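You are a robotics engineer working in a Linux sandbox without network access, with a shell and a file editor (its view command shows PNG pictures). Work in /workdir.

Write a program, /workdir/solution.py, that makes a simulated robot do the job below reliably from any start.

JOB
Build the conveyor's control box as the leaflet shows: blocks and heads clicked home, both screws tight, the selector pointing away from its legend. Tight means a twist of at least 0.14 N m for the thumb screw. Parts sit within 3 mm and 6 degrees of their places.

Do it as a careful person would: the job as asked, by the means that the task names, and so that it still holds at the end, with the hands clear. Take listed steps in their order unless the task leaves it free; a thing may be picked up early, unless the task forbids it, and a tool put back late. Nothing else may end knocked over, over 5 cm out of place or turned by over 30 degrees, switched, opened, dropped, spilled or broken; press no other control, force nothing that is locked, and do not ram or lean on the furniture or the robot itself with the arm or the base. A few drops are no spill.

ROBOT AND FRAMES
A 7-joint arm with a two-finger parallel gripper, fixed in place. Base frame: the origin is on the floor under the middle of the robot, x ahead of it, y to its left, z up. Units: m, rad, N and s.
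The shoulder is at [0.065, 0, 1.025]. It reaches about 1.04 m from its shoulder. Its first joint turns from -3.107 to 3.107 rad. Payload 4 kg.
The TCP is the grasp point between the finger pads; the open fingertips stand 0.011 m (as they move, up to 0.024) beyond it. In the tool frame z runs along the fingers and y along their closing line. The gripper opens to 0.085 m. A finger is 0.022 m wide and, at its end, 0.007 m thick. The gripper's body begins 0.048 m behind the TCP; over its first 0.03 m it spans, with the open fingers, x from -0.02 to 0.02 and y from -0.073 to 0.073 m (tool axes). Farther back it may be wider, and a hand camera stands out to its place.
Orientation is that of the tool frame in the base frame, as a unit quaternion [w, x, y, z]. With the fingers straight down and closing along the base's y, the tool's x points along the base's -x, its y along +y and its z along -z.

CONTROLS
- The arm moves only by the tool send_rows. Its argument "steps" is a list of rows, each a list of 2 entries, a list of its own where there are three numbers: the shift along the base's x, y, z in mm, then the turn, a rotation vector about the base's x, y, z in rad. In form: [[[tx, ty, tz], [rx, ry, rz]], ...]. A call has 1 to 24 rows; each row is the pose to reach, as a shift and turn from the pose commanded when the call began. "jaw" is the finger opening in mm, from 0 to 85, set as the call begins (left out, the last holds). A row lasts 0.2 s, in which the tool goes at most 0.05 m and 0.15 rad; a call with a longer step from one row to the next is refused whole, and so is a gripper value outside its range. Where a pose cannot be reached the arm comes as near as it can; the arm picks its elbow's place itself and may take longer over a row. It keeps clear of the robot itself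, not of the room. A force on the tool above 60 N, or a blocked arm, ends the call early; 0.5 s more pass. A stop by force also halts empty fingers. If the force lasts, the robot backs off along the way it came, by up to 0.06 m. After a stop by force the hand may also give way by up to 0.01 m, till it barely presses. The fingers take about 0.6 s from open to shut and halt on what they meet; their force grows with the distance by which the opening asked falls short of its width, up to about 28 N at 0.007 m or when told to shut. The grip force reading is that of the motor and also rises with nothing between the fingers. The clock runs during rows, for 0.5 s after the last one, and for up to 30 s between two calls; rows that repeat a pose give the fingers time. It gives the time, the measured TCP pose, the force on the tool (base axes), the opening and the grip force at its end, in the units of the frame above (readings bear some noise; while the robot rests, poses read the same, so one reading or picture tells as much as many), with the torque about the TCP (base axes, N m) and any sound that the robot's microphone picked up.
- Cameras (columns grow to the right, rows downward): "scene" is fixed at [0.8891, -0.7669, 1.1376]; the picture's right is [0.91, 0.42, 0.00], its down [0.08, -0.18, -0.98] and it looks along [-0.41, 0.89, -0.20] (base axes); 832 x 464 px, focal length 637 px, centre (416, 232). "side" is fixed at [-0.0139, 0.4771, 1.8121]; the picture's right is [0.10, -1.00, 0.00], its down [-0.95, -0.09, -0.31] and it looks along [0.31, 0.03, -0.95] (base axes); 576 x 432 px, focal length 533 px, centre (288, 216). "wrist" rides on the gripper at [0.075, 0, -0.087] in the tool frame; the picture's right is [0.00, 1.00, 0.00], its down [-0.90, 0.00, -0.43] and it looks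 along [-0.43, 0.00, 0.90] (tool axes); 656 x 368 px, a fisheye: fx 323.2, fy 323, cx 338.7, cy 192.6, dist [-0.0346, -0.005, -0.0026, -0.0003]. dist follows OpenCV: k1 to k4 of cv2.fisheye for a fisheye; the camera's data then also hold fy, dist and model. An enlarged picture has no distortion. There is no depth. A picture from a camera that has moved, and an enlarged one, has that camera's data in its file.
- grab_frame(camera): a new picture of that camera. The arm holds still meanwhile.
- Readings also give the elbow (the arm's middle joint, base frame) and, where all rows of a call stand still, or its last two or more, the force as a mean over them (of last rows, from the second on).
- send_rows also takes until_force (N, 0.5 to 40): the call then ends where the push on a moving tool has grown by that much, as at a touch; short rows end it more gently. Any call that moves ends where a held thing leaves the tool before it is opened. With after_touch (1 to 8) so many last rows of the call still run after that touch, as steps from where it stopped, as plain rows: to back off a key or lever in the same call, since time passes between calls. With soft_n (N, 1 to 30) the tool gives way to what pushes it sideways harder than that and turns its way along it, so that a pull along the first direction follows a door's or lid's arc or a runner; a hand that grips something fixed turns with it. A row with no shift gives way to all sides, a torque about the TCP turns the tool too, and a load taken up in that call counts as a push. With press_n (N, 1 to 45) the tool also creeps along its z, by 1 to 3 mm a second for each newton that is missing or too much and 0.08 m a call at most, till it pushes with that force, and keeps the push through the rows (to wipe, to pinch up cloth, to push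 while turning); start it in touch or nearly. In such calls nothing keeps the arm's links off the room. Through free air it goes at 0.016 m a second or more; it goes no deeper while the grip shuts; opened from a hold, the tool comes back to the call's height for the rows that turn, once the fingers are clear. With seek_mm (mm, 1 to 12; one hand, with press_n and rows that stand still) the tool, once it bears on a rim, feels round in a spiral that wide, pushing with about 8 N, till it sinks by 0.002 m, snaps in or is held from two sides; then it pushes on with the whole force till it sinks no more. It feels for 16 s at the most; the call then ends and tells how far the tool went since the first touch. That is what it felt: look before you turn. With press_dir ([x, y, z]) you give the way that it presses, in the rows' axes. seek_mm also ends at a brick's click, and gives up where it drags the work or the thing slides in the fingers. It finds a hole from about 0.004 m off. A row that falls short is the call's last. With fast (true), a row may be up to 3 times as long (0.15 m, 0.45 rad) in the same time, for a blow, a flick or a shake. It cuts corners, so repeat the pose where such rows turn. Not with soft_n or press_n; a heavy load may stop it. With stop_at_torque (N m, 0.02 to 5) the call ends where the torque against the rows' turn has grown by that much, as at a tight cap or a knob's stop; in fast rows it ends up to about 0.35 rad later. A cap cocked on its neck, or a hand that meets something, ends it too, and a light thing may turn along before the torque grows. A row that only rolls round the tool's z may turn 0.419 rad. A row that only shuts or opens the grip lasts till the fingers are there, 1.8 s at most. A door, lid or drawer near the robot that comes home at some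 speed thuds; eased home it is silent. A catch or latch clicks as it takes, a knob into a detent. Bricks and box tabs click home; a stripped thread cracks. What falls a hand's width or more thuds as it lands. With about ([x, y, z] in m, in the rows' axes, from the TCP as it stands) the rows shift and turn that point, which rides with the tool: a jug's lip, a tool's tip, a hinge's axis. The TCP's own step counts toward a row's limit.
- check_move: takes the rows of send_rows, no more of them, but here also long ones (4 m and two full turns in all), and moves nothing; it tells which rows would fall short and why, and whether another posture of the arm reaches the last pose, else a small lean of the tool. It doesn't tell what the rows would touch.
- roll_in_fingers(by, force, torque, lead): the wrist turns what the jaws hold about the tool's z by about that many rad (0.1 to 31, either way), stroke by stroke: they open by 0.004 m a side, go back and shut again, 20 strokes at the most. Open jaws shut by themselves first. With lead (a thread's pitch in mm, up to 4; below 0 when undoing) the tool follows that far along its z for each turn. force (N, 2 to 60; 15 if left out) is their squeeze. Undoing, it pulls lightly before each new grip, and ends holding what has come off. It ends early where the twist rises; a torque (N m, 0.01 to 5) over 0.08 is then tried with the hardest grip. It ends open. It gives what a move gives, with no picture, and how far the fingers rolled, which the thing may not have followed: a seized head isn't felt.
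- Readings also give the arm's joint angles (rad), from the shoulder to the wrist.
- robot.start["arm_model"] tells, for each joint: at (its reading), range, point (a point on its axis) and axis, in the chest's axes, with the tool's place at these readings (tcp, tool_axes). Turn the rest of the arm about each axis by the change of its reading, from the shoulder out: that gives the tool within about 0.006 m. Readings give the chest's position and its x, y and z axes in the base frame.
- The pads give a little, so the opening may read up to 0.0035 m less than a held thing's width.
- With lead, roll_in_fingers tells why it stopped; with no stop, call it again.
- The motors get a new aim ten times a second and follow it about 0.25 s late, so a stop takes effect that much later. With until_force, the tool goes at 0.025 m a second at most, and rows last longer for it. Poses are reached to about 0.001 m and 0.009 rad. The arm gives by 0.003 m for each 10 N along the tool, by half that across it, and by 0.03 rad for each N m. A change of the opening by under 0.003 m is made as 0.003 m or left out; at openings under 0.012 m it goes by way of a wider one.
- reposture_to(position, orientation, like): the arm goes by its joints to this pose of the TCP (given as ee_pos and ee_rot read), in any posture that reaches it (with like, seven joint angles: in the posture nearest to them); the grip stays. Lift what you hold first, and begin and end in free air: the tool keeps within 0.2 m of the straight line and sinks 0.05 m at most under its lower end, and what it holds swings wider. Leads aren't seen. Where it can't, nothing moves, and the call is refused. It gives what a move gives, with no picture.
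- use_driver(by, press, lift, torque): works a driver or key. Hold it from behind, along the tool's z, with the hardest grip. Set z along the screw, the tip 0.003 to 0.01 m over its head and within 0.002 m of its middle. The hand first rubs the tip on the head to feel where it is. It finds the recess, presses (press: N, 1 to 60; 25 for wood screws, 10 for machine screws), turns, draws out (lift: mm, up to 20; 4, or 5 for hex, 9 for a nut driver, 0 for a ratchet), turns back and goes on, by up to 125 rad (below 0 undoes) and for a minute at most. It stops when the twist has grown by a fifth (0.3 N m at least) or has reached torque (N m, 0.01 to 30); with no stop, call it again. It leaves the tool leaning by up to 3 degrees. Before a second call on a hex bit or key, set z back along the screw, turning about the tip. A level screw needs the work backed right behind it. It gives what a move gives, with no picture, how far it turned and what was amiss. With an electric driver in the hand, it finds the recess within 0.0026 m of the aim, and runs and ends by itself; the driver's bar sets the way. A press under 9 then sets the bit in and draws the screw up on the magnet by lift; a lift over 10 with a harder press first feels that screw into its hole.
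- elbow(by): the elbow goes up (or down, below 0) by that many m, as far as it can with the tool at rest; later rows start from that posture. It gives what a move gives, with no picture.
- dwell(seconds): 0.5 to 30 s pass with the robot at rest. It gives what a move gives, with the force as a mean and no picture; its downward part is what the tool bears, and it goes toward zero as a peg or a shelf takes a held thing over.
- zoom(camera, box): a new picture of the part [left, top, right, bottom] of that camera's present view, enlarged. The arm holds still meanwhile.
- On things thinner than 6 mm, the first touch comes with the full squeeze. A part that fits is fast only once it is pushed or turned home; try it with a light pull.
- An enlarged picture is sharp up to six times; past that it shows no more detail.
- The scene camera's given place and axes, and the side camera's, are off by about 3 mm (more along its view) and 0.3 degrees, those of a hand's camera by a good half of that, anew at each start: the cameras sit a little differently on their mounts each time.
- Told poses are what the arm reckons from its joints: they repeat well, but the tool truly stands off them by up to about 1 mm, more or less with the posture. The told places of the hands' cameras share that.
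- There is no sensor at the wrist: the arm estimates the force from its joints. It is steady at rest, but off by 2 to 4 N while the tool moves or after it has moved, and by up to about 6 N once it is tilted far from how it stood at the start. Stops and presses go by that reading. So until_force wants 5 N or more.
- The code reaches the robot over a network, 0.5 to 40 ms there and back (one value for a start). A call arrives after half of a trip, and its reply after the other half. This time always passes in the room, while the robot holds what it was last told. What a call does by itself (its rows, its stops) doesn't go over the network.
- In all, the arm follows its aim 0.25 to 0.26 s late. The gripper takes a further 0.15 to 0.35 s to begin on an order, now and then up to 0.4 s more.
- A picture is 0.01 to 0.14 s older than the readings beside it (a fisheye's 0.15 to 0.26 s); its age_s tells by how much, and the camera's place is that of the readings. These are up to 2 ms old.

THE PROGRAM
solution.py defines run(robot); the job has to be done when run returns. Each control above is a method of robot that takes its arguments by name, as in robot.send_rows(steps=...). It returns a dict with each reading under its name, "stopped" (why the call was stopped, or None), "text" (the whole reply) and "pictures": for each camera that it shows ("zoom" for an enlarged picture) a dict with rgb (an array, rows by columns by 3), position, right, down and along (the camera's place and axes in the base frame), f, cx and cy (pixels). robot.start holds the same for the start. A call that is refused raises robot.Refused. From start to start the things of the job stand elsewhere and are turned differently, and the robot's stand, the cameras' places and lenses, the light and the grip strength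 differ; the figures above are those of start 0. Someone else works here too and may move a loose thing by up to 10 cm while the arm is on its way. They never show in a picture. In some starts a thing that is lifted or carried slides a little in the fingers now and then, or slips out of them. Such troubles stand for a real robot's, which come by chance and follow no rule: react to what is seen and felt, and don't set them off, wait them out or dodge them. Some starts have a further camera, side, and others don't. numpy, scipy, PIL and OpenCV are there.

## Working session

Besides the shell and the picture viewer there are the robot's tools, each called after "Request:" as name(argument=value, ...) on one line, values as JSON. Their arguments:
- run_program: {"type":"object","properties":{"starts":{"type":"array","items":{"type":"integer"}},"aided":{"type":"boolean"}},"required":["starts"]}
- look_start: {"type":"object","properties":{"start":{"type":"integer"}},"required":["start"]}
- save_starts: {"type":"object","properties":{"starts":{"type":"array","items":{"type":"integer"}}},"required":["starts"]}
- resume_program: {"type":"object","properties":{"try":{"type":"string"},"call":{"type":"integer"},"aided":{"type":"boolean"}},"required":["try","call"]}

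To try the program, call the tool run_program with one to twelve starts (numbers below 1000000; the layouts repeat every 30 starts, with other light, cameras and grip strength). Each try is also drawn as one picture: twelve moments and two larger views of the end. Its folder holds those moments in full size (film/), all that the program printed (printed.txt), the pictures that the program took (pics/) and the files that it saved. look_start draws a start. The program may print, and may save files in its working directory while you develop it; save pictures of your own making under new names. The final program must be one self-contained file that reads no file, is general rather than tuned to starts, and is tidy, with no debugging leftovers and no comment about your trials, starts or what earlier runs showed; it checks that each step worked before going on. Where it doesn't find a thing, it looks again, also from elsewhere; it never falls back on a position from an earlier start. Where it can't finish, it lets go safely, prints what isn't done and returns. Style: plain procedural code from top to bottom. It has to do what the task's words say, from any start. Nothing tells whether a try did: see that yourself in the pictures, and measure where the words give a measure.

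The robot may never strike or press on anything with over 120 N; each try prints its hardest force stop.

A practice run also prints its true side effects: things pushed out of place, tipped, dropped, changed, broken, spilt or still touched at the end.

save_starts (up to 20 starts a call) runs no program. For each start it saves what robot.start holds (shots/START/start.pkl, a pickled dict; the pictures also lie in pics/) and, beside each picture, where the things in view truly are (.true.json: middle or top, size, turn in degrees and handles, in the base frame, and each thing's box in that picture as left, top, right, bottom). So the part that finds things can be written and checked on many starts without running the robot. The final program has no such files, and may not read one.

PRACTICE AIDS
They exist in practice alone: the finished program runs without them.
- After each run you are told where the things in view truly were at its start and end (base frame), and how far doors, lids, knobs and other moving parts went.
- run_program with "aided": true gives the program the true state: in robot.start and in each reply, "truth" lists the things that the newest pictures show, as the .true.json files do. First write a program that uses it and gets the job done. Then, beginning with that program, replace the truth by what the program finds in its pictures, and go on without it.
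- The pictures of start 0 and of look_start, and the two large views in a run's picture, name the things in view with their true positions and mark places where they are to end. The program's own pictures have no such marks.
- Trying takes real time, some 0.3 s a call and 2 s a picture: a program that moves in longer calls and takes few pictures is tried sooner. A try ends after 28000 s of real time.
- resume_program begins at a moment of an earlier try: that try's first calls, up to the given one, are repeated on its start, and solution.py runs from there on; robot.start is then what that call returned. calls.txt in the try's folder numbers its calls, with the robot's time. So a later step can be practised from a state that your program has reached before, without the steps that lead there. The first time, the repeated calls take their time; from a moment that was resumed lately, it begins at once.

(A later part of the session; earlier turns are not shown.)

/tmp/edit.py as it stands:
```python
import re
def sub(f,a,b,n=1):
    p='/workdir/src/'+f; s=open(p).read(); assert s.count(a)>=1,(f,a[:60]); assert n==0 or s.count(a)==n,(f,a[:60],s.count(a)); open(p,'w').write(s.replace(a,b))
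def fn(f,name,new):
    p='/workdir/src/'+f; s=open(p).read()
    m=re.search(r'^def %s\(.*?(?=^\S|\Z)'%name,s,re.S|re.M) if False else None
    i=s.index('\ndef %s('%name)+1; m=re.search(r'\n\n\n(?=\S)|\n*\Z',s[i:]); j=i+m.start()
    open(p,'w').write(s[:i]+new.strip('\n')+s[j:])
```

```bash
cd /workdir; cat src/50_look* src/60_plan*
```

```text
# ---------------------------------------------------------------- looking

SURE, FAIR = 0.6, 0.33  # Shares of a shape's edges that a fit has to find.
UPRIGHT = np.array([0.03, 0.03, 0.002, 0.001, 0.001, 1])


def survey_poses(vary):
    """Two rows of poses that look down on the whole table, shifted at random by up to so much."""
    table, half = state['table']
    poses = []
    for depth, count, side in ((0.03, 5, 1), (0.33, 6, -1)):
        for y in np.linspace(-side, side, count) * (half[1] - 0.13):
            eye = carry(table, DICE.uniform(-vary, vary, 3) + (depth - half[0], y, 0.4))
            eyes = [eye + outward(eye) * shift for shift in sorted(np.arange(-0.4, 0.4, 0.01), key=abs)]
            poses += islice(filter(reachable, (aimed(e, e - Z, table[:3, 0]) for e in eyes)), 1)
    return min(poses, poses[::-1], key=lambda order: apart(order[0], tool())[0])


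def flipped(T):
    return T @ pose(turn(Z * np.pi))


def outlined(thing, views):
    """A large thing's pose, fitted to its edges in the survey's pictures."""
    kind, middle = thing['kind'], middle_of(thing)
    give, reach = UPRIGHT * (1, 1, 1 + 4 * (kind == 'leaflet'), 1, 1, 1), 0.06 * SHAPES[kind]['radius']
    guesses = [turned_about(thing['T'], turn(Z * yaw), middle) for yaw in (-0.08, 0, 0.08)]
    return best_fit([fit(kind, T, views, give, size) for T in guesses for size in (reach, reach / 3)])[0]


def survey(*known):
    """Looks over the whole table and lists anew all that lies on it, but for the known things."""
    views, first = [], not state['things']
    poses = survey_poses(0 if first else 0.05)
    if first:
        rise(poses[0][2, 3] - state['z'])
        reposture(poses[0])
    for T in poses:
        travel(T, 0.085)
        views.append(glance())
    if first:
        state['table'] = find_table(views)
    keep('survey', views)  #dev
    kinds = [kind for kind in SHAPES
             if state['left'].get(kind, 1) and all(thing['kind'] != kind for thing in known)]
    things = recognise(views, list(known), kinds)
    for thing in things:
        better = sum(other['kind'] == thing['kind'] and other['score'] > thing['score']
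                     for other in things)
        thing['doubtful'] = thing['score'] < 300 and better >= state['left'].get(thing['kind'], 1)
        if is_large(thing['kind']):
            thing['T'] = outlined(thing, views)
    note('survey', [(t['kind'], desc(t['T']), int(t['score'])) for t in things])  #dev
    base = state['base']
    for thing in things:
        if thing['kind'] == 'base':
            turned = base and thing['T'][:3, 0] @ base['T'][:3, 0] < 0
            base.update(thing, T=flipped(thing['T']) if turned else thing['T'])
    if not base:
        raise Mishap('the base is not to be seen')
    state['things'] = [base] + [thing for thing in things if thing['kind'] != 'base']


def viewpoints(thing, reach, rolls):
    """Tool poses that look at a thing from that far: cost, direction to the camera and pose."""
    model, target = SHAPES[thing['kind']], middle_of(thing)
    cloud, screens = cloud_of(state['things']), screens_of(things_but(thing), target)
    marks = carry(thing['T'], model['points'][::len(model['points']) // 30])
    for tilt in (0.3, 0.55, 0.8):
        for heading in bearing(target) + np.arange(8) * np.pi / 4:
            way = turn(Z * heading) @ turn(Y * tilt) @ Z
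            eye = target + reach * way
            lost = sum(hidden(solids, T, eye, marks, -MM).mean() for solids, T in screens)
            for roll in rolls:
                T = aimed(eye, target, turn(Z * (bearing(target) + roll)) @ -Y)
                if (reachable(T, 0.715) and abs(roll_of(T)) < 2.5
                        and passes(T, 0.085, cloud, state['z'] + 0.03)):
                    yield (tilt + 4 * lost + 0.7 * length(lean_of(T))
                           + 0.15 * abs(roll_of(T) - roll_of(tool()))), way, T


def stereo(thing, reach=None, rolls=(-1.4, 0, 1.4), field=0.036):
    """Two enlarged pictures of a thing, and of a field around it, from different sides."""
    model = SHAPES[thing['kind']]
    reach = reach or (0.27 if is_large(thing['kind']) else 0.2)
    options = [(cost + state['vary'] * DICE.uniform(), way, T) for cost, way, T in viewpoints(thing, reach, rolls)]
    options = sorted(options, key=lambda option: option[0])[:40]
    pairs = [(a[0] + b[0] + 6 * max(0, 0.58 - angle_between(a[1], b[1]))
              + 0.2 * abs(roll_of(a[2]) - roll_of(b[2])), a[2], b[2])
             for i, a in enumerate(options) for b in options[:i]]
    views = []
    for T in sorted(min(pairs, key=lambda pair: pair[0])[1:] if pairs else [],
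                    key=lambda T: length((T - tool())[:3, 3])):
        travel(T, 0.085)
        views.append(close_up(np.vstack([carry(thing['T'], model['corners']),
                                         middle_of(thing) + CUBE * (field, field, 0)])))
    return views


def is_level(T):
    return angle_between(T[:3, 2], Z) < 0.01


def levelled(kind, T):
    middle = carry(T, SHAPES[kind]['middle'])
    return turned_about(T, turn(swing(T[:3, 2], Z)), middle)


def brightness(views, points):
    return np.mean([sample(view['rgb'], project(view, points[None])).mean() for view in views])


def colour_score(kind, T, charts):
    return scores(kind, T[None, :3, :3], T[None, :3, 3], charts)[0]


def facing(kind, T, charts):
    """A pose or the same turned end for end, whichever suits the colours in the pictures."""
    note('facing', kind, [int(colour_score(kind, one, charts)) for one in (T, flipped(T))])  #dev
    return max(T, flipped(T), key=lambda one: colour_score(kind, one, charts))


def overturned(block):
    return block @ pose(turn(Y * np.pi), Z * 27.9 * MM)


def refined(guess, views, charts, screens):
    """A guess fitted to the pictures' edges; a thing that is nearly upright is taken as that."""
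    kind = guess['kind']
    T, share = fit(kind, guess['T'], views, FREE * (1, 1, 1, 0.1, 0.1, 1), 3 * MM, screens)
    if kind == 'terminal block':
        note('   ends', [int(colour_score(kind, one, charts)) for one in (T, overturned(T))])  #dev
        if colour_score(kind, overturned(T), charts) > colour_score(kind, T, charts) + 15:
            T, share = fit(kind, overturned(T), views, FREE / 30, MM, screens)
    tilt = angle_between(T[:3, 2], Z)
    if tilt < 0.15:
        starts = [(T, MM)] + [(guess['T'], 3 * MM)] * int(is_level(guess['T']) and tilt > 0.015)
        level, level_share = best_fit([fit(kind, levelled(kind, start), views, UPRIGHT, reach, screens)
                                       for start, reach in starts])
        if level_share > share - 0.03 * (tilt < (0.015 if is_large(kind) else 0.09)):
            T, share = level, level_share
    if kind == 'selector head':
        line = np.outer(np.linspace(5, 13, 9), Y * MM) + Z * 41.7 * MM
        if brightness(views, carry(flipped(T), line)) > brightness(views, carry(T, line)):
            T, share = fit(kind, flipped(T), views, FREE / 30, MM, screens)
    return dict(guess, T=T, share=share, doubtful=False)


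def variants(thing):
    """Poses that a thing's rough pose may be mistaken for."""
    kind, T, middle = thing['kind'], thing['T'], middle_of(thing)
    if is_large(kind):
        return ([T @ pose(p=X * shift * MM) for shift in (0, -5, 5, -11, 11)]
                + [T @ pose(turn(Z * yaw)) for yaw in (-0.06, 0.06)])
    if kind in ('green block', 'red block', 'lamp block') and T[2, 2] < 0.7:
        return [T, overturned(T)]
    axis, angles = T[:3, 2], [0]
    if kind.endswith('plate'):
        angles = np.arange(4) * np.pi / 2
    elif kind == 'selector head':
        angles = np.arange(6) * np.pi / 6
    elif kind == 'screw' and abs(T[2, 2]) < 0.3:
        axis, angles, middle = Z, np.arange(16) * np.pi / 8, carry(T, Z * 0.02)
    return [turned_about(T, turn(axis * angle), middle) for angle in angles]


def guesses_at(spot, charts):
    """Rough poses of all the small parts that could make the patch nearest to a spot."""
    def remoteness(patch):
        (area, _, pixel, _), chart = patch
        return length(project(chart, spot) - pixel) / chart['focal'][0] - np.sqrt(area) / 200
    patches = [(blob, chart) for chart in charts for blob in blobs(chart)]
    if not patches:
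        return []
    (_, colour, pixel, _), chart = min(patches, key=remoteness)
    guesses = [guess for kind in SHAPES
               if colour in SHAPES[kind]['colours'] and not is_large(kind) and state['left'][kind]
               for guess in search(kind, chart, pixel, charts, True)]
    guesses.sort(key=lambda guess: -guess['score'])
    return guesses[:8] + [guess for guess in guesses[8:] if guess['kind'] == 'screw']


def identify(thing, views):
    """What the pictures show at a thing's place: the thing itself, refined, or a better guess."""
    kind, spot, others = thing['kind'], middle_of(thing), things_but(thing)
    screens = screens_of([other for other in others if is_large(other['kind'])], spot)
    charts, rest = ([chart_of(view) for view in views] for _ in range(2))

    def best_variant(guess):
        return max((refined(dict(guess, T=T), views, charts, screens) for T in variants(guess)),
                   key=lambda result: result['share'])
    results = [best_variant(thing)]
    note('identify', kind, desc(results[0]['T']), round(results[0]['share'], 2))  #dev
    for other in others:
        if not (kind == 'cover' and other['kind'] == 'base'):
            explain(rest, other['kind'], other['T'])
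    if kind == 'cover':
        results[0]['T'] = facing(kind, results[0]['T'], rest)
    if is_large(kind) or (results[0]['share'] > SURE
                          and colour_score(kind, results[0]['T'], charts) > 100):
        return results[0]
    results += [best_variant(guess) for guess in guesses_at(spot, rest)]
    for result in results:
        result['score'] = colour_score(result['kind'], result['T'], charts)
        result['share'] *= result['score'] > 100
    most = max(1, max(result['score'] for result in results))
    results.sort(key=lambda result: -result['share'] * (most + result['score']))
    note('   searched', [(r['kind'], desc(r['T']), round(float(r['share']), 2), int(r['score'])) for r in results[:4]])  #dev
    return results[0]


def inspect(thing):
    """Looks closely at a thing and brings its entry up to date; returns the pictures."""
    for _ in range(3):
        views, before = stereo(thing), middle_of(thing)
        keep('inspect', (views, thing, things_but(thing)))  #dev
        result = identify(thing, views) if views else dict(share=0)
        if result['share'] < FAIR:
            break
        thing.update(result)
        if length(middle_of(thing) - before) < 0.02:
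            return views
    if thing is not state['base']:
        state['things'] = things_but(thing)
    raise Mishap(f"the {thing['kind']} is not where it was")


def locate_base():
    """Looks at the base where it was, and for it if it is no longer there."""
    try:
        inspect(state['base'])
    except Mishap:
        survey()
        inspect(state['base'])


def contrast_chart(view):
    """A chart that shows only what is much lighter or darker than the box around it."""
    chart, base = chart_of(view), state['base']
    labels = chart['labels']
    light = cv2.resize(cv2.cvtColor(view['rgb'], cv2.COLOR_RGB2GRAY), labels.shape[::-1],
                       interpolation=cv2.INTER_AREA)
    odd = np.abs(np.log((light + 8.0) / (cv2.medianBlur(light, 99) + 8.0))) > 0.22
    plain = ~odd & (labels < GREEN) & silhouette(chart, SHAPES['base']['solids'], base['T'], MM)
    labels[plain] = MAT
    return chart


def look_on_box(kind, seat):
    """Lists a grey part that has fallen on the box, where its colour does not give it away."""
    base, best = state['base'], dict(share=0.45)
    screens = [(SHAPES['base']['solids'], base['T'])]
    for x in (-0.09, 0, 0.09):
        views = stereo(dict(kind=kind, T=base['T'] @ pose(p=(x, 0, seat[2]))), 0.23, field=0.06)
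        keep('box', (views, kind, seat, base, things_but(base)))  #dev
        charts = [contrast_chart(view) for view in views]
        patches = sorted(((blob, chart) for chart in charts for blob in blobs(chart) if blob[1] == GREY),
                         key=lambda patch: -patch[0][0])
        guesses = [dict(kind=kind, T=base['T'] @ pose(p=seat))]
        for (_, _, pixel, _), chart in patches[:4]:
            guesses += sorted(search(kind, chart, pixel, charts, True), key=lambda guess: guess['score'])[-2:]
        results = [refined(dict(guess, T=T), views, charts, screens) for guess in guesses for T in variants(guess)]
        best = max(results + [best], key=lambda result: result['share'])
        note('on the box', x, 'T' in best and desc(best['T']), round(best['share'], 2))  #dev
    if 'T' in best:
        state['things'].append(dict(best, score=np.inf))


def calibrate():
    """Measures the table's height and the camera's seat on the hand, by looking at the base."""
    base = state['base']
    views = [view for roll, reach in ((-2.1, 0.3), (-0.7, 0.19), (0.7, 0.3), (2.1, 0.19))
             for view in stereo(base, reach, [roll])]
    keep('calibrate', (views, base))  #dev
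    fits = [fit('base', T, views, UPRIGHT * (1, 1, 5, 1, 1, 1), 5 * MM) for T in variants(base)[:3]]
    T = facing('base', levelled('base', best_fit(fits)[0]), [chart_of(view) for view in views])
    for shifts, reach in (((-4, 0, 4), 3 * MM), ((0,), MM)):
        T, error = fit_mount(T, views, shifts, reach)
    T, share = fit('base', T, views, UPRIGHT, 0.5 * MM)
    note('calibrated', desc(T), round(share, 2), error[:3, 3] * 1000, turn_of(error[:3, :3]) * 1000)  #dev
    if share < 0.5:
        raise Mishap('the base is not where it was')
    for thing in things_but(base):
        thing['T'] = shifted(thing['T'], Z * (T[2, 3] - state['z']))
    base['T'] = T
    state.update(mount_error=error, z=T[2, 3], calibrated=True)


# ---------------------------------------------------------------- choosing grasps and places

APPROACH = 0.045
LEANS = np.unique(np.outer((-1, 1), np.radians([0, 4, 9, 14, 20, 27, 34, 41, 47, 53, 59, 65])))
# How wide the fingers may open for a grasp: the cost, the spare width, the room that they need.
OPENINGS = (0, 0.014, 3 * MM), (1.2, 0.007, 0.3 * MM)
PAD = np.stack(np.meshgrid(np.arange(-10, 11, 2), [0], -0.4 - np.arange(30)), -1).reshape(-1, 3) * MM


def pad_area(kind, H, width):
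    """How many square mm of the less covered finger pad lie on a held thing."""
    pads = [carry(inverse(H), PAD + (0, side * (width / 2 - MM), tip_depth(width))) for side in (-1, 1)]
    return min(2 * (distance(SHAPES[kind]['solids'], pad) < 0).sum() for pad in pads)


def lean_cost(T):
    lean = length(lean_of(T))
    return 0.7 * lean + 2 * lean ** 2


def roll_cost(T):
    return 0.02 * abs(roll_of(T)) ** 3


def is_propped(kind, T):
    """Whether a plate lies so that the fingertips can pass its lower face."""
    return kind.endswith('plate') and carry(T, SHAPES[kind]['corners'])[:, 2].max() > state['z'] + 7 * MM


def tool_frames(T, line):
    """Turns of the tool that close along a line of a thing, from upright to leaning far."""
    for y in np.outer((-1, 1), T[:3, :3] @ line):
        if abs(y[2]) < 0.65:
            down = -T[:3, 2] if T[2, 2] > 0.6 else unit(y * y[2] - Z)
            for lean in LEANS:
                z = turn(y * lean) @ down
                yield np.stack([np.cross(y, z), y, z], 1)


def grasp_options(kind, T):
    """The grasps on a thing that the arm can reach and that clear the table, cheapest first."""
    options, bottom, grips = [], bottom_of(kind, T), SHAPES[kind]['grips']
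    floor = bottom if abs(bottom - state['z']) < 2 * MM else state['z']
    sinks = np.array([0, 2, 4.5] if is_propped(kind, T) else [0]) * MM
    for rank, (at, line, width) in enumerate(grips):
        tips = np.c_[CUBE[:4, 1:] * (0.011, width / 2 + 0.007), np.full(4, tip_depth(width))]
        for R, sink in product(tool_frames(T, line), sinks):
            G = pose(R, carry(T, at)) @ pose(p=Z * (5 * MM - tip_depth(width)))
            lowest = carry(inverse(T) @ G, tips)[:, 2].min()
            G = shifted(G, T[:3, 2] * (max(0, 0.5 * MM - lowest) - sink))
            G = shifted(G, Z * max(0, floor + 0.5 * MM - hand_bottom(G, width)))
            if not (reachable(G) and reachable(G @ pose(p=-Z * APPROACH))):
                continue
            for lift in np.array([0, 1, 3, 6]) * MM:
                H = inverse(shifted(G, Z * lift)) @ T
                area = pad_area(kind, H, width)
                if area > 5:
                    cost = lean_cost(G) + roll_cost(G) + 20 / area + 50 * lift
                    cost += 0.6 * rank * (len(grips) == 2)
                    cost += 400 * carry(inverse(H), tips)[:, 2].mean() * (len(sinks) > 1)
                    options += [dict(cost=cost + extra, H=H, width=width, opening=width + spare,
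                                     at=at, line=T[:3, :3].T @ R[:, 1], margin=margin)
                                for extra, spare, margin in OPENINGS]
    return sorted(options, key=lambda option: option['cost'])


def can_take(option, T, cloud):
    if 'clear' not in option:
        G = T @ inverse(option['H'])
        option['clear'] = all(hand_room(G @ pose(p=-Z * back), option['opening'], cloud) > option['margin']
                              for back in np.linspace(0, APPROACH, 4))
    return option['clear']


def can_put(option, goal, cloud, hover):
    """Whether the hand can lower a thing to a pose, let go and draw back."""
    G = shifted(goal @ inverse(option['H']), Z * 0.8 * MM)
    poses = [G, shifted(G, Z * hover / 2), shifted(G, Z * hover), G @ pose(p=-Z * APPROACH)]
    return (all(map(reachable, poses)) and hand_bottom(G, option['width']) > state['z']
            and all(hand_room(T, option['width'] + 0.008, cloud) > 0.7 * MM for T in poses))


def seat_for(kind, option, seat, cloud):
    """The cost and the pose in the base's frame with which a grasp seats a part, or None."""
    count, best, choices = SHAPES[kind]['turns'] or 12, None, []
    for k in range(count):
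        local = pose(turn(Z * 2 * np.pi * k / count), seat)
        G = state['base']['T'] @ local @ inverse(option['H'])
        choices.append((lean_cost(G) + roll_cost(G), local, G))
    for cost, local, G in sorted(choices, key=lambda choice: choice[0]):
        if best and cost > best[0] - 0.05:
            break
        cost += max(0, 1 - hand_room(G, option['width'] + 0.008, cloud) / 0.005)
        if (not best or cost < best[0]) and can_put(option, state['base']['T'] @ local, cloud,
                                                    entry_of(kind) + HOVER):
            best = cost, local
    return best


def free_spots(kind, T, cloud):
    """Places on the table within easy reach, those that are free and near a pose first."""
    table, half = state['table']
    inset = half - 0.03 - min(SHAPES[kind]['radius'], 0.04)
    spots = carry(table, [(x, y, 0) for x in ticks(inset[0], 0.04) for y in ticks(inset[1], 0.04)])
    free = cKDTree(cloud[:, :2]).query(spots[:, :2])[0]
    cost = (length((spots - T[:3, 3])[:, :2]) + 12 * np.maximum(0, 0.085 - free)
            + 8 * np.maximum(0, np.abs(span_of(spots) - 0.51) - 0.09))
    return spots[np.argsort(cost)[:30 if is_large(kind) else 10]]


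def laid(kind, R, spot):
    return pose(R, lowered(kind, R[None], spot[None], np.zeros(1))[0])


def next_rests(kind, T, G):
    """Turns in which a thing may be set down: extra cost, the turn at release and at rest."""
    tilt, R = swing(T[:3, 2], Z), T[:3, :3]
    if kind != 'screw':
        upright = turn(tilt) @ R
        yield 0, upright, upright
        if length(tilt) > 1:
            yield 0.8, turn(tilt - 0.17 * unit(tilt)) @ R, upright
    if length(tilt) > 2.6:
        for side in (-1, 1):
            on_its_side = turn(G[:3, 1] * side * np.pi / 2) @ R
            yield 3, on_its_side, on_its_side
    yield 12, R, R


def near(cloud, T):
    return cloud[length(cloud - T[:3, 3]) < 0.45]


def direct_ways(kind, T, seat, cloud, options):
    """Grasps that take a part and put it on its seat, each with the part's pose there."""
    at_part = np.vstack([near(cloud, T), carry(T, SHAPES[kind]['cloud'])])
    at_base = near(cloud, state['base']['T'])
    for option in options:
        if (angle_between(option['H'][:3, 2], -Z) < (1.15 if kind == 'screw' else 0.27)
                and can_take(option, T, at_part)):
            found = seat_for(kind, option, seat, at_base)
            if found:
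                yield dict(option, cost=option['cost'] + found[0], seat=found[1])


def ways_by_table(kind, T, cloud, options, drop):
    """Grasps that take a part and set it down, letting it drop by at most so much, each with its
    pose at release and at rest. A lying part is turned so that its top points away from the robot."""
    at_part = np.vstack([near(cloud, T), carry(T, SHAPES[kind]['cloud'])])
    choices, spots = [], free_spots(kind, T, cloud)
    for option in options:
        for extra, R, rest in next_rests(kind, T, T @ inverse(option['H'])):
            G = laid(kind, R, spots[0]) @ inverse(option['H'])
            fall = max(0, state['z'] - hand_bottom(G, option['width']))
            if fall < drop:
                choices.append((option['cost'] + extra + lean_cost(G) + 200 * fall, option, R, rest, fall))
    for _, option, R, rest, fall in sorted(choices, key=lambda choice: choice[0]):
        if not can_take(option, T, at_part):
            continue
        goals = []
        for (rank, spot), yaw in product(enumerate(spots), np.arange(-5, 7) * np.pi / 6):
            goal = shifted(laid(kind, turn(Z * yaw) @ R, spot), Z * fall)
            after, G = laid(kind, turn(Z * yaw) @ rest, spot), goal @ inverse(option['H'])
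            if reachable(G, 0.7):
                cost = rank / len(spots) + roll_cost(G) + 0.05 * abs(yaw)
                cost += (G[:3, 2] @ outward(spot)) ** 2 + 4 * (after[:3, 2] @ outward(spot) - 0.2) ** 2
                goals.append((cost, goal, after))
        for _, goal, after in sorted(goals, key=lambda goal: goal[0]):
            if thing_room(kind, goal, cloud) > 0.015 and can_put(option, goal, cloud, 0.02):
                yield dict(option, place=goal, after=after)


def plan(kind, T, seat, cloud, depth=2):
    """A grasp on a part, with either its pose on the seat or a place that leads on to that."""
    options = grasp_options(kind, T)
    propped = is_propped(kind, T)
    ways = list(islice(direct_ways(kind, T, seat, cloud, options), 0 if propped else 1 if depth < 2 else 8))
    if ways or depth == 0:
        return min(ways, key=lambda way: way['cost'], default=None)
    for way in islice(ways_by_table(kind, T, cloud, options, (6 if propped else 2) * MM), 3 * depth):
        if plan(kind, way['after'], seat, cloud, depth - 1):
            return way
        ways.append(way)
    return ways[0] if ways and depth == 2 else None


def awkward_grasp(thing):
    """For a part that no proper grasp takes: one that comes askew, so that the part turns as the
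    fingers shut, and if need be one that may brush other small parts aside."""
    kind, T, options = thing['kind'], thing['T'], []
    for tilt, yaw in product((0, -0.3, 0.3, -0.55, 0.55), (0, -0.3, 0.3, -0.6, 0.6)):
        for across in (X, Y)[:1 + bool(tilt)]:
            aligned = turned_about(T, turn(Z * yaw) @ turn(T[:3, :3] @ across * tilt), middle_of(thing))
            skew = abs(yaw) + abs(tilt)
            options += [dict(option, cost=option['cost'] + 3 * skew, H=option['H'] @ inverse(aligned) @ T,
                             opening=min(0.085, option['opening'] + 0.025 * skew), slack=0.035 * skew)
                        for option in grasp_options(kind, aligned)]
    options.sort(key=lambda option: option['cost'])
    for things in (state['things'], [thing] + [other for other in state['things'] if is_large(other['kind'])]):
        cloud = near(cloud_of(things), T)
        for option in options:
            if can_take(dict(option), T, cloud):
                return option
    raise Mishap(f'the {kind} cannot be grasped')
```

```bash
cd /workdir; cat src/70_work* src/80_run*
```

```text
# ---------------------------------------------------------------- picking and setting down

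def set_jaw(opening):
    call('send_rows', steps=[STILL] * 2, jaw=min(opening / MM, 85))


def holding():
    held = state['held']
    return held and -4.5 * MM < gap() - held['width'] < 3 * MM + held.get('slack', 0)


def check_grip():
    if not holding():
        raise Mishap(f"the {state['held']['kind']} is not in the fingers")


def look_again(thing, views):
    """A thing's pose after a last look from where the hand stands; it must not have been moved."""
    kind, middle = thing['kind'], middle_of(thing)
    screens = screens_of([other for other in things_but(thing) if is_large(other['kind'])], middle)
    view = close_up(middle + CUBE * 0.8 * SHAPES[kind]['radius'])
    T, share = fit(kind, thing['T'], [view], LYING * (1, 1, 0.2, 0.2, 0.2, 1), 1.5 * MM, screens)
    note('before grip', (T - thing['T'])[:3, 3] * 1000, round(share, 2))  #dev
    if share < 0.45 * thing['share'] or (apart(T, thing['T']) > (2.5 * MM, 0.1)).any():
        raise Mishap(f'the {kind} has been moved')
    return fit(kind, thing['T'], views + [view], UPRIGHT if is_level(T) else FREE / 20, MM, screens)[0]


def feel_for_table(T, G, opening):
    """Lets the fingertips down beside a thin plate till they touch; returns the plate's pose."""
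    set_jaw(opening)
    reply = follow([shifted(G, -Z * depth * MM) for depth in range(1, 6)], until_force=5)
    tips = hand_bottom(tool(), gap())
    note('table touch', (tips - np.array([T[2, 3], state['z']])) * 1000, reply['ft_force'], bool(reply['stopped']))  #dev
    if not reply['stopped'] and tool()[2, 3] < G[2, 3] - 3.5 * MM:
        settle(shifted(G, -Z * 0.7 * MM))
    elif is_level(T) and abs(T[2, 3] - state['z']) < 2.5 * MM:
        return shifted(T, Z * np.clip(tips - T[2, 3], -2 * MM, MM))
    return T


def grip(thing, way, views):
    """Shuts the fingers on a thing with the planned grasp."""
    kind = thing['kind']
    travel(thing['T'] @ inverse(way['H']) @ pose(p=-Z * APPROACH), way['opening'])
    T = look_again(thing, views)
    G = T @ inverse(way['H'])
    settle(G @ pose(p=-Z * 0.03), MM)
    move(paced(straight(tool(), G), 0.01), until_force=10)
    settle(G)
    if kind.endswith('plate') and hand_bottom(G, way['width']) < state['z'] + 2 * MM:
        T = feel_for_table(T, G, max(way['width'] + 0.005, way['opening'] - 0.009))
    set_jaw(0)
    H = inverse(tool()) @ T
    at = carry(H, way['at'])
    H = shifted(turned_about(H, turn(swing(H[:3, :3] @ way['line'], Y)), at), -Y * at[1])
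    state['held'] = dict(way, kind=kind, H=H, clear=True)
    if kind != 'base':
        state['things'] = things_but(thing)
    note('gripped', round(gap() * 1000, 1), state['reading']['grasp_force'], state['reading']['ft_force'], (tool() - G)[:3, 3] * 1000)  #dev
    check_grip()


def lift(height):
    move(paced(straight(tool(), drawn_in(shifted(tool(), Z * height), 0.726)), 0.01))


def held_view(*points):
    """An enlarged picture of the held part and of some further points."""
    held = state['held']
    check_grip()
    corners = carry(tool() @ held['H'], SHAPES[held['kind']]['corners'] * 1.3)
    view = close_up(np.vstack((corners,) + points))
    keep('held', (view, held, state['base']))  #dev
    return view


def measure_held(view):
    """Sees whether the held part has slid down or tipped in the fingers, and how far."""
    held, hand = state['held'], view['tool']
    kind, T = held['kind'], hand @ held['H']
    down, results = unit(hand[:3, :3].T @ -Z * (1, 0, 1)), []
    axes = hand[:3, :3] @ np.stack([np.cross(Y, down), Y, down], 1)
    pivot = carry(hand, Z * (tip_depth(held['width']) - 0.006))
    for drop, tip in product((0, 4, 8, 12), (0, -1, 1)):
        guess = turned_about(T, turn(hand[:3, 1] * tip * 0.004 / SHAPES[kind]['radius']), pivot)
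        give = np.array([0.8 * MM if results else 0.04 * MM, 0.02 * MM, 0.01, 0.0005, 0.3, 0.0005])
        results.append(fit(kind, shifted(guess, axes[:, 2] * drop * MM), [view], give, 1.5 * MM, axes=axes))
        if results[0][1] > SURE:
            break
    seen, share = max(results, key=lambda result: result[1] + 0.06 * (result is results[0]))
    moved = length(carry(seen, SHAPES[kind]['corners']) - carry(T, SHAPES[kind]['corners'])).max()
    H = inverse(hand) @ seen  #dev
    note('in hand', (H - held['H'])[:3, 3] * 1000, np.degrees(turn_of(H[:3, :3] @ held['H'][:3, :3].T))[1].round(1), round(share, 2), round(results[0][1], 2), 'moved %.1f' % (moved * 1000))  #dev
    if share > 0.2 and moved > 1.5 * MM:
        # One picture tells little about depth, and only a push moves a part up in the fingers.
        middle = carry(seen, SHAPES[kind]['middle'])
        risen = (carry(T, SHAPES[kind]['middle']) - middle) @ axes[:, 2] - 1.2 * MM
        if risen > 0 and not held.get('pushed'):
            sight = unit(middle - view['camera'][:3, 3])
            seen = shifted(seen, sight * risen / max(sight @ axes[:, 2], 0.5))
        held['H'] = inverse(hand) @ seen


def measure_base(view):
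    """Brings the base's pose up to date from one picture."""
    base, held = state['base'], state['held']
    screens = [(SHAPES[held['kind']]['solids'], view['tool'] @ held['H'])] if held else []
    give = np.array([0.5 * MM, 0.5 * MM, 0.02 * MM, 0.0001, 0.0001, 0.007])
    fits = [fit('base', base['T'], [view], give, reach * MM, screens) for reach in (1.2, 4)]
    if best_fit(fits)[1] < 0.55:
        fits += [fit('base', base['T'] @ pose(p=(x * MM, y * MM, 0)), [view], give, 1.2 * MM, screens)
                 for x, y in product((-2, 0, 2), (-3, -1.5, 0, 1.5, 3))]
    T, share = best_fit(fits)
    note('base', (inverse(base['T']) @ T)[:2, 3] * 1000, np.degrees(turn_of(T[:3, :3] @ base['T'][:3, :3].T))[2].round(2), round(share, 2), len(fits))  #dev
    if share < 0.38:
        raise Mishap('the base has been moved')
    base['T'] = T


def let_go():
    """Takes the load off, opens the fingers and draws them back; returns the thing let go."""
    load = call('send_rows', steps=[STILL] * 2)['ft_force'][2]
    if load > 4:
        follow([shifted(tool(), Z * (min(load, 30) - 2) * 0.33 * MM)], 1)
    thing = dict(kind=state['held']['kind'], T=tool() @ state['held']['H'], score=np.inf)
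    set_jaw(gap() + 0.008)
    state['held'] = None
    follow(paced(straight(tool(), drawn_in(tool() @ pose(p=-Z * APPROACH), 0.726)), 0.012), 1)
    return thing


def fallen(thing):
    """A thing that was let go, where it is likely to have come to rest."""
    kind, T = thing['kind'], thing['T']
    if angle_between(T[:3, 2], Z) < 0.6:
        T = levelled(kind, T)
    below = cloud_of([other for other in state['things'] if is_large(other['kind'])])
    while bottom_of(kind, T) > state['z'] + MM and thing_room(kind, T, below) > 0:
        T = shifted(T, -Z * MM)
    return dict(thing, T=shifted(T, Z * max(0, state['z'] - bottom_of(kind, T))))


def lower(goal, start):
    """Goes down to a pose from a height above it, and a little farther, till something touches;
    returns how far above the pose that is."""
    settle(shifted(goal, Z * start))
    follow([shifted(goal, Z * height) for height in np.arange(start - 2 * MM, -5 * MM, -2 * MM)],
           until_force=6)
    note('touch', (tool() - goal)[:3, 3] * 1000, state['reading']['ft_force'])  #dev
    check_grip()
    return tool()[2, 3] - goal[2, 3]


def set_down(place):
    """Sets the held part on the table."""
    held = state['held']
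    travel(shifted(place @ inverse(held['H']), Z * 0.02))
    measure_held(held_view())
    G = place @ inverse(held['H'])
    G = shifted(G, Z * max(0, state['z'] - hand_bottom(G, held['width'])))
    lower(G, 6 * MM)
    state['things'].append(fallen(let_go()))


def put_aside():
    """Sets the held part down wherever there is room for it."""
    held, cloud = state['held'], cloud_of(state['things'])
    kind, T = held['kind'], tool() @ held['H']
    way = next(ways_by_table(kind, T, cloud, [held], 0.03), None)
    set_down(way['place'] if way else laid(kind, T[:3, :3], free_spots(kind, T, cloud)[0]))


def pulled(T, x, shift):
    """Where the base ends when its point at x is pulled: sideways it turns about a point beyond
    its middle."""
    lever = x + 0.084 ** 2 / x
    along, across = T[:3, :2].T @ shift
    return shifted(turned_about(T, turn(Z * across / lever), carry(T, X * (x - lever))), T[:3, 0] * along)


def bring_base_near():
    """Slides the base toward the robot, end by end, till the hand can stand upright over both posts."""
    base, posts = state['base'], np.outer(POSTS, X) * MM
    for _ in range(5):
        if span_of(carry(base['T'], posts)).max() < 0.7:
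            return
        views, cloud = inspect(base), cloud_of(things_but(base))
        T, whole = base['T'], cloud_of(state['things'])
        end = max(posts, key=lambda post: span_of(carry(T, post)))
        pull = outward(carry(T, end)) * (0.692 - span_of(carry(T, end)))
        options = [option for option in grasp_options('base', T) if option['at'] @ end > 0]
        for option, yaw in product(options, (0, -0.3, 0.3, -0.6, 0.6)):
            goal = pulled(T, option['at'][0], turn(Z * yaw) @ pull / np.cos(yaw))
            if (can_take(option, T, whole) and thing_room('base', goal, cloud) > 0
                    and can_put(option, goal, cloud, 0)):
                break
        else:
            break
        grip(base, option, views)
        move(paced(straight(tool(), goal @ inverse(state['held']['H'])), 0.004, 0.03), until_force=30)
        base['T'] = levelled('base', let_go()['T'])
        locate_base()
    raise Mishap('the base is out of reach')


# ---------------------------------------------------------------- mounting

HOVER = 0.012
PITCH = 0.8 * MM
SCREW_TRAVEL = 5 * MM


def entry_of(kind):
    """How far above its seat a part first meets the box."""
    return dict(block=5, cover=50, screw=8, plate=4.3, head=13)[kind.split()[-1]] * MM


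def snaps_home(kind):
    return kind.endswith(('block', 'head'))


def aim(seat):
    """Holds the part over its seat and measures both. Returns the tool pose that seats it, or
    None if the part has slid so that the hand no longer fits there."""
    held, base = state['held'], state['base']
    height = Z * (entry_of(held['kind']) + HOVER)
    if held['kind'] == 'cover':
        aside = base['T'][:3, 1] * -np.sign(base['T'][:3, 1] @ outward(base['T'][:3, 3])) * 0.08
        travel(drawn_in(shifted(base['T'] @ seat @ inverse(held['H']), height + aside)))
        measure_base(close_up(carry(base['T'], SHAPES['base']['corners'])))
    for _ in range(3):
        over = shifted(base['T'] @ seat @ inverse(held['H']), height)
        travel(over)
        view = held_view(carry(base['T'] @ seat, CUBE * (0.055, 0.05, 0)))
        measure_held(view)
        if held['kind'] != 'cover':
            measure_base(view)
        goal = base['T'] @ seat @ inverse(held['H'])
        if (apart(shifted(goal, height), over) < (3 * MM, 0.04)).all():
            break
        release = shifted(base['T'] @ seat, Z * 4 * MM * (not snaps_home(held['kind'])))
        if not can_put(held, release, cloud_of(state['things']), 0.02):
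            return None
    return goal


def push_home(goal):
    """Lowers the held part on its seat and presses it; returns whether it seems to be home."""
    kind, snaps = state['held']['kind'], state['snaps']

    def home():
        if snaps_home(kind):
            return state['snaps'] > snaps
        return tool()[2, 3] - goal[2, 3] < max(2.6 * MM, touch - 0.65 * entry_of(kind))
    touch = lower(goal, entry_of(kind) + 3 * MM)
    for seek in ({}, {'seek_mm': 2}):
        if not home():
            check_grip()
            state['held']['pushed'] = True
            reply = call('send_rows', steps=[STILL] * 8, press_dir=[0, 0, -1], press_n=24 if snaps_home(kind) else 8, **seek)
            note('pressed', seek, (tool() - goal)[:3, 3] * 1000, reply['ft_force'], state['snaps'] - snaps)  #dev
    return home()


def is_seated(thing, seat):
    """Whether a part that merely rests on its seat lies there."""
    T, turns = inverse(state['base']['T']) @ thing['T'], SHAPES[thing['kind']]['turns']
    note('seated?', desc(shifted(T, -seat)))  #dev
    return (not snaps_home(thing['kind']) and (np.abs(T[:3, 3] - seat) < (2 * MM, 2 * MM, 1.8 * MM)).all()
            and angle_between(T[:3, 2], Z) < 0.002 / SHAPES[thing['kind']]['radius']
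            and (not turns or angle_between(T[:3, 0], X) < 0.07))


def seen_at(kind, seat):
    """A part that should be on its seat, as one picture from where the hand stands shows it."""
    base = state['base']
    view = close_up(carry(base['T'], seat + CUBE * (0.055, 0.05, 0)))
    keep('seat', (view, kind, seat, base))  #dev
    measure_base(view)
    give = np.array([0.1 * MM, 0.1 * MM, 0.01, 0.02, 0.02, 0.1])
    T, share = max((fit(kind, base['T'] @ pose(p=seat + Z * up * MM), [view], give, 1.5 * MM,
                        [(SHAPES['base']['solids'], base['T'])]) for up in (0, 3, 6)),
                   key=lambda result: result[1])
    note('seen at', desc(shifted(inverse(base['T']) @ T, -seat)), round(share, 2))  #dev
    return dict(kind=kind, T=T, share=share, score=np.inf)


def mount(seat):
    """Puts the held part on its seat and lets go; returns whether it is known to be there."""
    kind = state['held']['kind']
    for _ in range(3):
        goal = aim(seat)
        if goal is None:
            break
        if push_home(goal):
            thing = let_go()
            if snaps_home(kind):
                return True
            state['things'].append(thing)
            if kind != 'cover':
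                thing.update(seen_at(kind, seat[:3, 3]))
                if thing['share'] > (0.52 if kind.endswith('plate') else FAIR) and is_seated(thing, seat[:3, 3]):
                    state['things'] = things_but(thing)
                    return True
            return False
        lift(entry_of(kind) + HOVER)
    put_aside()
    return False


def tighten(seat):
    """Turns a thumb screw down, stroke by stroke, till it takes the twist that is asked."""
    base, stroke = state['base'], 3.0
    lead = PITCH * stroke / (2 * np.pi)

    def at_head(roll):
        height = 17 * MM + tip_depth(0.018) - state['sunk']
        return tool_pose(carry(base['T'], seat) + Z * height, np.zeros(3), roll)

    def go_to_head(roll):
        travel(shifted(at_head(roll), Z * 0.035), 0.03)
        measure_base(close_up(carry(base['T'], seat + CUBE * (0.06, 0.05, 0))))
        settle(shifted(at_head(roll), Z * 0.02), MM)
        move(paced(straight(tool(), at_head(roll)), 0.01), until_force=10)
    if state['sunk'] < SCREW_TRAVEL - 1.8 * lead:
        go_to_head(stroke / 2)
        while state['sunk'] < SCREW_TRAVEL - 1.8 * lead - 0.2 * MM:
            back = stroke / 2 - roll_of(tool())
            call('send_rows', steps=[[[0, 0, 0], [0, 0, s * back]] for s in np.linspace(0, 1, 11)], jaw=30)
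            settle(at_head(stroke / 2), 0.7 * MM)
            rows = [[[0, 0, -s * lead / MM], [0, 0, -s * stroke]] for s in np.linspace(0, 1, 13)]
            call('send_rows', steps=rows, jaw=0, stop_at_torque=0.45)
            note('stroke', round(gap() * 1000, 1), (tool() - at_head(0))[:3, 3] * 1000, state['reading']['stopped'])  #dev
            if abs(gap() - 0.0185) > 3 * MM:
                raise Mishap('the screw is not in the fingers')
            state['sunk'] += lead
        set_jaw(0.03)
        lift(0.03)
    for _ in range(6):
        go_to_head(0)
        settle(at_head(0))
        reply = call('roll_in_fingers', by=9, lead=PITCH / MM, torque=0.18, force=28)
        note('rolled', [line for line in reply['text'].splitlines() if 'rolled' in line], reply['stopped'])  #dev
        set_jaw(0.03)
        lift(APPROACH)
        screw = seen_at('screw', seat - Z * SCREW_TRAVEL)
        proud = (inverse(base['T']) @ screw['T'])[2, 3] - seat[2] + SCREW_TRAVEL
        if 'rose to the torque' in (reply['stopped'] or '') and proud < 2.5 * MM:
            return
    raise Mishap('the screw does not get tight')


# ---------------------------------------------------------------- the job

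STEPS = ([(kind, (x, 0, 12.5)) for x, kind in POCKETS] + [('cover', (0, 0, 12.1))]
         + [('screw', (x, 0, 58)) for x in POSTS]
         + [(plate, (x, 0, 66)) for x, plate, _ in BOSSES]
         + [(head, (x, 0, 57)) for x, _, head in BOSSES])


def candidates(kind, alike):
    """The listed things of a kind, first those in the way at the box, then the surest, and if asked
    also those that look like it."""
    def suits(thing):
        return thing['kind'] == kind or alike and not (
            is_large(kind) or is_large(thing['kind']) or 'share' in thing
            or set(SHAPES[kind]['colours']).isdisjoint(SHAPES[thing['kind']]['colours']))

    def rank(thing):
        room = thing_room('base', state['base']['T'], cloud_of([thing]))
        return thing['kind'] != kind, room, -thing['score']
    return sorted(filter(suits, state['things']), key=rank)


def is_missing(kind):
    listed = [thing for thing in candidates(kind, False) if not thing.get('doubtful')]
    return len(listed) < state['left'][kind]


def find(kind, seat):
    """A part of this kind, looked at closely, and its pictures. One that is missing is looked for
    first, since it may be in the way."""
    for where in ('list', 'table', 'box', 'last'):
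        if where in ('table', 'last'):
            locate_base()
            survey(state['base'])
        elif where == 'box' and GREY in SHAPES[kind]['colours'] and not is_large(kind):
            look_on_box(kind, seat)
        for thing in candidates(kind, where != 'list'):
            if where == 'list' and is_missing(kind):
                break
            try:
                views = inspect(thing)
            except Mishap as mishap:
                note('find:', mishap)  #dev
                continue
            if thing['kind'] == kind and (where == 'last' or not is_missing(kind)):
                return thing, views
    raise Mishap(f'no {kind} is to be seen')


def fetch_and_mount(kind, seat):
    """Brings a part to its seat, setting it down on the way if it needs another grasp."""
    bring_base_near()
    for _ in range(6):
        thing, views = find(kind, seat)
        if is_seated(thing, seat):
            state['things'] = things_but(thing)
            return
        way = plan(kind, thing['T'], seat, cloud_of(things_but(thing)))
        way = way or awkward_grasp(thing)
        note('plan', round(way['cost'], 2), 'width %.0f/%.0f' % (way['width'] * 1000, way['opening'] * 1000), 'lean', length(lean_of(thing['T'] @ inverse(way['H']))).round(2), 'roll', roll_of(thing['T'] @ inverse(way['H'])).round(2), 'place' in way and desc(way['place']))  #dev
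        grip(thing, way, views)
        lift(0.02)
        if 'place' in way:
            set_down(way['place'])
        elif 'seat' not in way:
            put_aside()
        elif mount(way['seat']):
            return
    raise Mishap(f'the {kind} does not go on its seat')


def free_hand():
    """Sets down what the hand still holds, lists what it has lost, and takes the hand up."""
    if holding() and state['held']['kind'] != 'base':
        try:
            put_aside()
        except Mishap:
            if holding():
                follow(paced(straight(tool(), shifted(tool(), -Z * 0.2)), 0.005), until_force=6)
    if state['held']:
        thing = let_go()
        if thing['kind'] != 'base':
            state['things'].append(fallen(thing))
    if gap() < 0.027:
        set_jaw(0.03)
    rise(0.2)


def persist(step, *arguments):
    """Does a step, again after each mishap; returns whether it got done. A part that was heard
    to snap home is done with, whatever came after."""
    snaps = state['snaps']
    for attempt in range(8):
        state['vary'] = 0.5 * min(attempt, 2)
        try:
            if state['snaps'] > snaps:
                if state['held']:
                    let_go()
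                return True
            if attempt:
                free_hand()
            if attempt and state['calibrated']:
                locate_base()
            if attempt in (3, 5) and state['calibrated']:
                survey(state['base'])
            step(*arguments)
            return True
        except (Mishap, ValueError) as mishap:
            print(f'Trying again: {mishap}')
            note('MISHAP', mishap)  #dev
            if isinstance(mishap, ValueError): import traceback; note(traceback.format_exc())  #dev
    return False


def get_ready():
    if RESUME: return  #dev
    pictures = [view_of(state['robot'].start['pictures'][name]) for name in ('scene', 'wrist')]
    state['table'] = state['table'] or find_table(pictures)
    survey()
    calibrate()


def take_step(kind, seat):
    """Mounts one part and makes it one with the base; returns whether that worked."""
    checkpoint(len(state.get('mounted', [])), kind)  #dev
    if not persist(fetch_and_mount, kind, seat):
        return False
    if kind == 'screw':
        state['sunk'] = 0
        if not persist(tighten, seat):
            return False
        seat = seat - Z * SCREW_TRAVEL
    add_to_base(kind, seat)
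    state['left'][kind] -= 1
    return kind != 'cover' or persist(locate_base)


def run(robot):
    lens = view_of(robot.start['pictures']['wrist'])
    state.update(robot=robot, reading=robot.start, aim=None, snaps=0, held=None, lens=lens,
                 z=0.74, table=None, base={}, things=[], calibrated=False, mount_error=np.eye(4),
                 left={kind: SHAPES[kind]['count'] for kind, _ in STEPS})
    state['mount'] = inverse(tool()) @ lens['told']
    steps = list(STEPS)
    if RESUME: steps = steps[resumed():]  #dev
    if persist(get_ready):
        while steps and take_step(steps[0][0], np.array(steps[0][1]) * MM):
            del steps[0]
    checkpoint(len(STEPS) - len(steps), 'end')  #dev
    state['calibrated'] = False
    persist(free_hand)
    print('Not done: ' + ', '.join(kind for kind, _ in steps) if steps else 'The box is built.')
```

```bash
cd /workdir; cat dev/hooks.py dev/build.py dev/edit.py dev/kept.py
```

```text
# ---- development hooks
import pickle, time, base64, zlib
np.set_printoptions(precision=2, suppress=True, linewidth=200)
LOG = open('log.txt', 'w'); CALLS = open('trace.txt', 'w'); T0 = time.time(); COUNT = [0, 0]; KEPT = []; RESUME = None
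def desc(T): return '%s yaw %.1f tilt %.1f' % ((T[:3, 3] * 1000).round(1), np.degrees(np.arctan2(T[1, 0], T[0, 0])), np.degrees(angle_between(Z, T[:3, 2])))
def note(*a):
    print(COUNT[0], *a, file=LOG, flush=True)
    pass
def trace(control, arguments, reply):
    COUNT[0] += 1
    heard = [l for l in reply['text'].splitlines() if l.startswith('heard')]
    print(COUNT[0], control, len(arguments.get('steps', '')), {k: v for k, v in arguments.items() if k != 'steps'}, reply.get('ee_pos'), reply.get('ft_force'), reply.get('finger_gap'), reply.get('joint angles'), heard, reply['stopped'], file=CALLS, flush=True)
    if [h for h in heard if h != 'heard: snap'] or reply['stopped'] and 'as much as' not in reply['stopped']: note('   >', heard, (reply['stopped'] or '')[:90])
def slim(x):
    if isinstance(x, dict):
        return {k: (cv2.imencode('.jpg', v, [1, 95])[1] if k == 'rgb' else slim(v)) for k, v in x.items() if k not in ('smooth', 'chart')}
    if isinstance(x, (list, tuple)): return [slim(v) for v in x]
    return x
def keep(name, data):
    extra = {k: state.get(k) for k in ('z', 'table', 'left', 'mounted', 'mat colour', 'mount_error')}
    with open('kept.pkl', 'ab') as f: pickle.dump((COUNT[0], name, slim(data), extra), f)
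_add = add_to_base
def add_to_base(kind, shift):
    state['mounted'] = state.get('mounted', []) + [(kind, shift)]; _add(kind, shift)
def checkpoint(number, kind):
    note('==== step', number, kind, 'real %.0f s cpu %.0f s clock %s' % (time.time() - T0, time.process_time(), state['reading'].get('clock')))
    s = {k: v for k, v in state.items() if k not in ('robot', 'reading', 'lens', 'charts')}
    with open('checkpoints.pkl', 'ab') as f: pickle.dump((number, COUNT[0], s), f)
def resumed():
    if RESUME is None: return None
    number, COUNT[0], s = pickle.loads(zlib.decompress(base64.b64decode(RESUME)))
    state.update(s); state['mounted'] = []
    for kind, shift in s.get('mounted', []): add_to_base(kind, shift)
    state['lens'] = view_of(state['robot'].grab_frame(camera='wrist')['pictures']['wrist']); COUNT[0] += 1
    return number
"""build.py            -> solution.py with dev hooks
   build.py final      -> without
   build.py RUN STEP   -> with hooks, resuming from that step's checkpoint (prints the call number)"""
import sys,glob,pickle,base64,zlib
src=''.join(open(f).read() for f in sorted(glob.glob('/workdir/src/*.py')))
if sys.argv[1:]==['final']:
    src=''.join(l for l in src.splitlines(True) if not l.rstrip().endswith('#dev'))
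else:
    src+=open('/workdir/dev/hooks.py').read()
    if len(sys.argv)==3:
        f=open(f'/workdir/runs/{sys.argv[1]}/checkpoints.pkl','rb')
        while True:
            c=pickle.load(f)
            if c[0]==int(sys.argv[2]): break
        src+='RESUME = %r\n'%base64.b64encode(zlib.compress(pickle.dumps(c))).decode(); print('call',c[1])
open('/workdir/solution.py','w').write(src); compile(src,'solution.py','exec')
import re
def sub(f,a,b,n=1):
    p='/workdir/src/'+f+'.py'*(not f.endswith('.py')); s=open(p).read(); assert s.count(a)>=1,(f,a[:60]); assert n==0 or s.count(a)==n,(f,a[:60],s.count(a)); open(p,'w').write(s.replace(a,b))
def fn(f,name,new):
    p='/workdir/src/'+f+'.py'*(not f.endswith('.py')); s=open(p).read()
    m=re.search(r'^def %s\(.*?(?=^\S|\Z)'%name,s,re.S|re.M) if False else None
    i=s.index('\ndef %s('%name)+1; m=re.search(r'\n\n\n(?=\S)|\n*\Z',s[i:]); j=i+m.start()
    open(p,'w').write(s[:i]+new.strip('\n')+s[j:])
exec(open('/workdir/dev/rect.py').read())
import pickle,time
def note(*a): print(*a)
def keep(*a): pass
BARE=SHAPES['base']
def fat(x):
    if isinstance(x,dict): return {k:(cv2.imdecode(v,1) if k=='rgb' else fat(v)) for k,v in x.items()}
    if isinstance(x,list): return [fat(v) for v in x]
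    return x
def kept(run,names=None):
    out=[]; f=open(f'/workdir/runs/{run}/kept.pkl','rb')
    while True:
        try: r=pickle.load(f)
        except EOFError: return out
        if names is None or r[1] in names: out.append(r)
_shapes={}
def use(r):
    state.update({k:v for k,v in r[3].items() if v is not None}); m=r[3].get('mounted') or []
    if len(m) not in _shapes:
        SHAPES['base']=BARE
        for kind,shift in m: add_to_base(kind,shift)
        _shapes[len(m)]=SHAPES['base']
    SHAPES['base']=_shapes[len(m)]
    return fat(r[2])
def at(run,n,name=None): return use([r for r in kept(run) if r[0]==n and name in (None,r[1])][0])
def draw(view,items,screens=(),s=1):
    im=cv2.resize(view['rgb'][:,:,::-1],None,fx=s,fy=s).copy()
    for (kind,T),col in zip(items,[(0,255,255),(255,0,255),(255,255,0)]*9):
        P,_=visible_edges(kind,T,view,screens)
        for u,v in (project(view,P)+.5)*s-.5: cv2.circle(im,(int(u*8),int(v*8)),7,col,-1,cv2.LINE_AA,3)
    return im
```

```bash
cd /workdir; python3 dev/build.py; rm -rf /tmp/src_020; cp -r src /tmp/src_020
```

```text
(no output)
```

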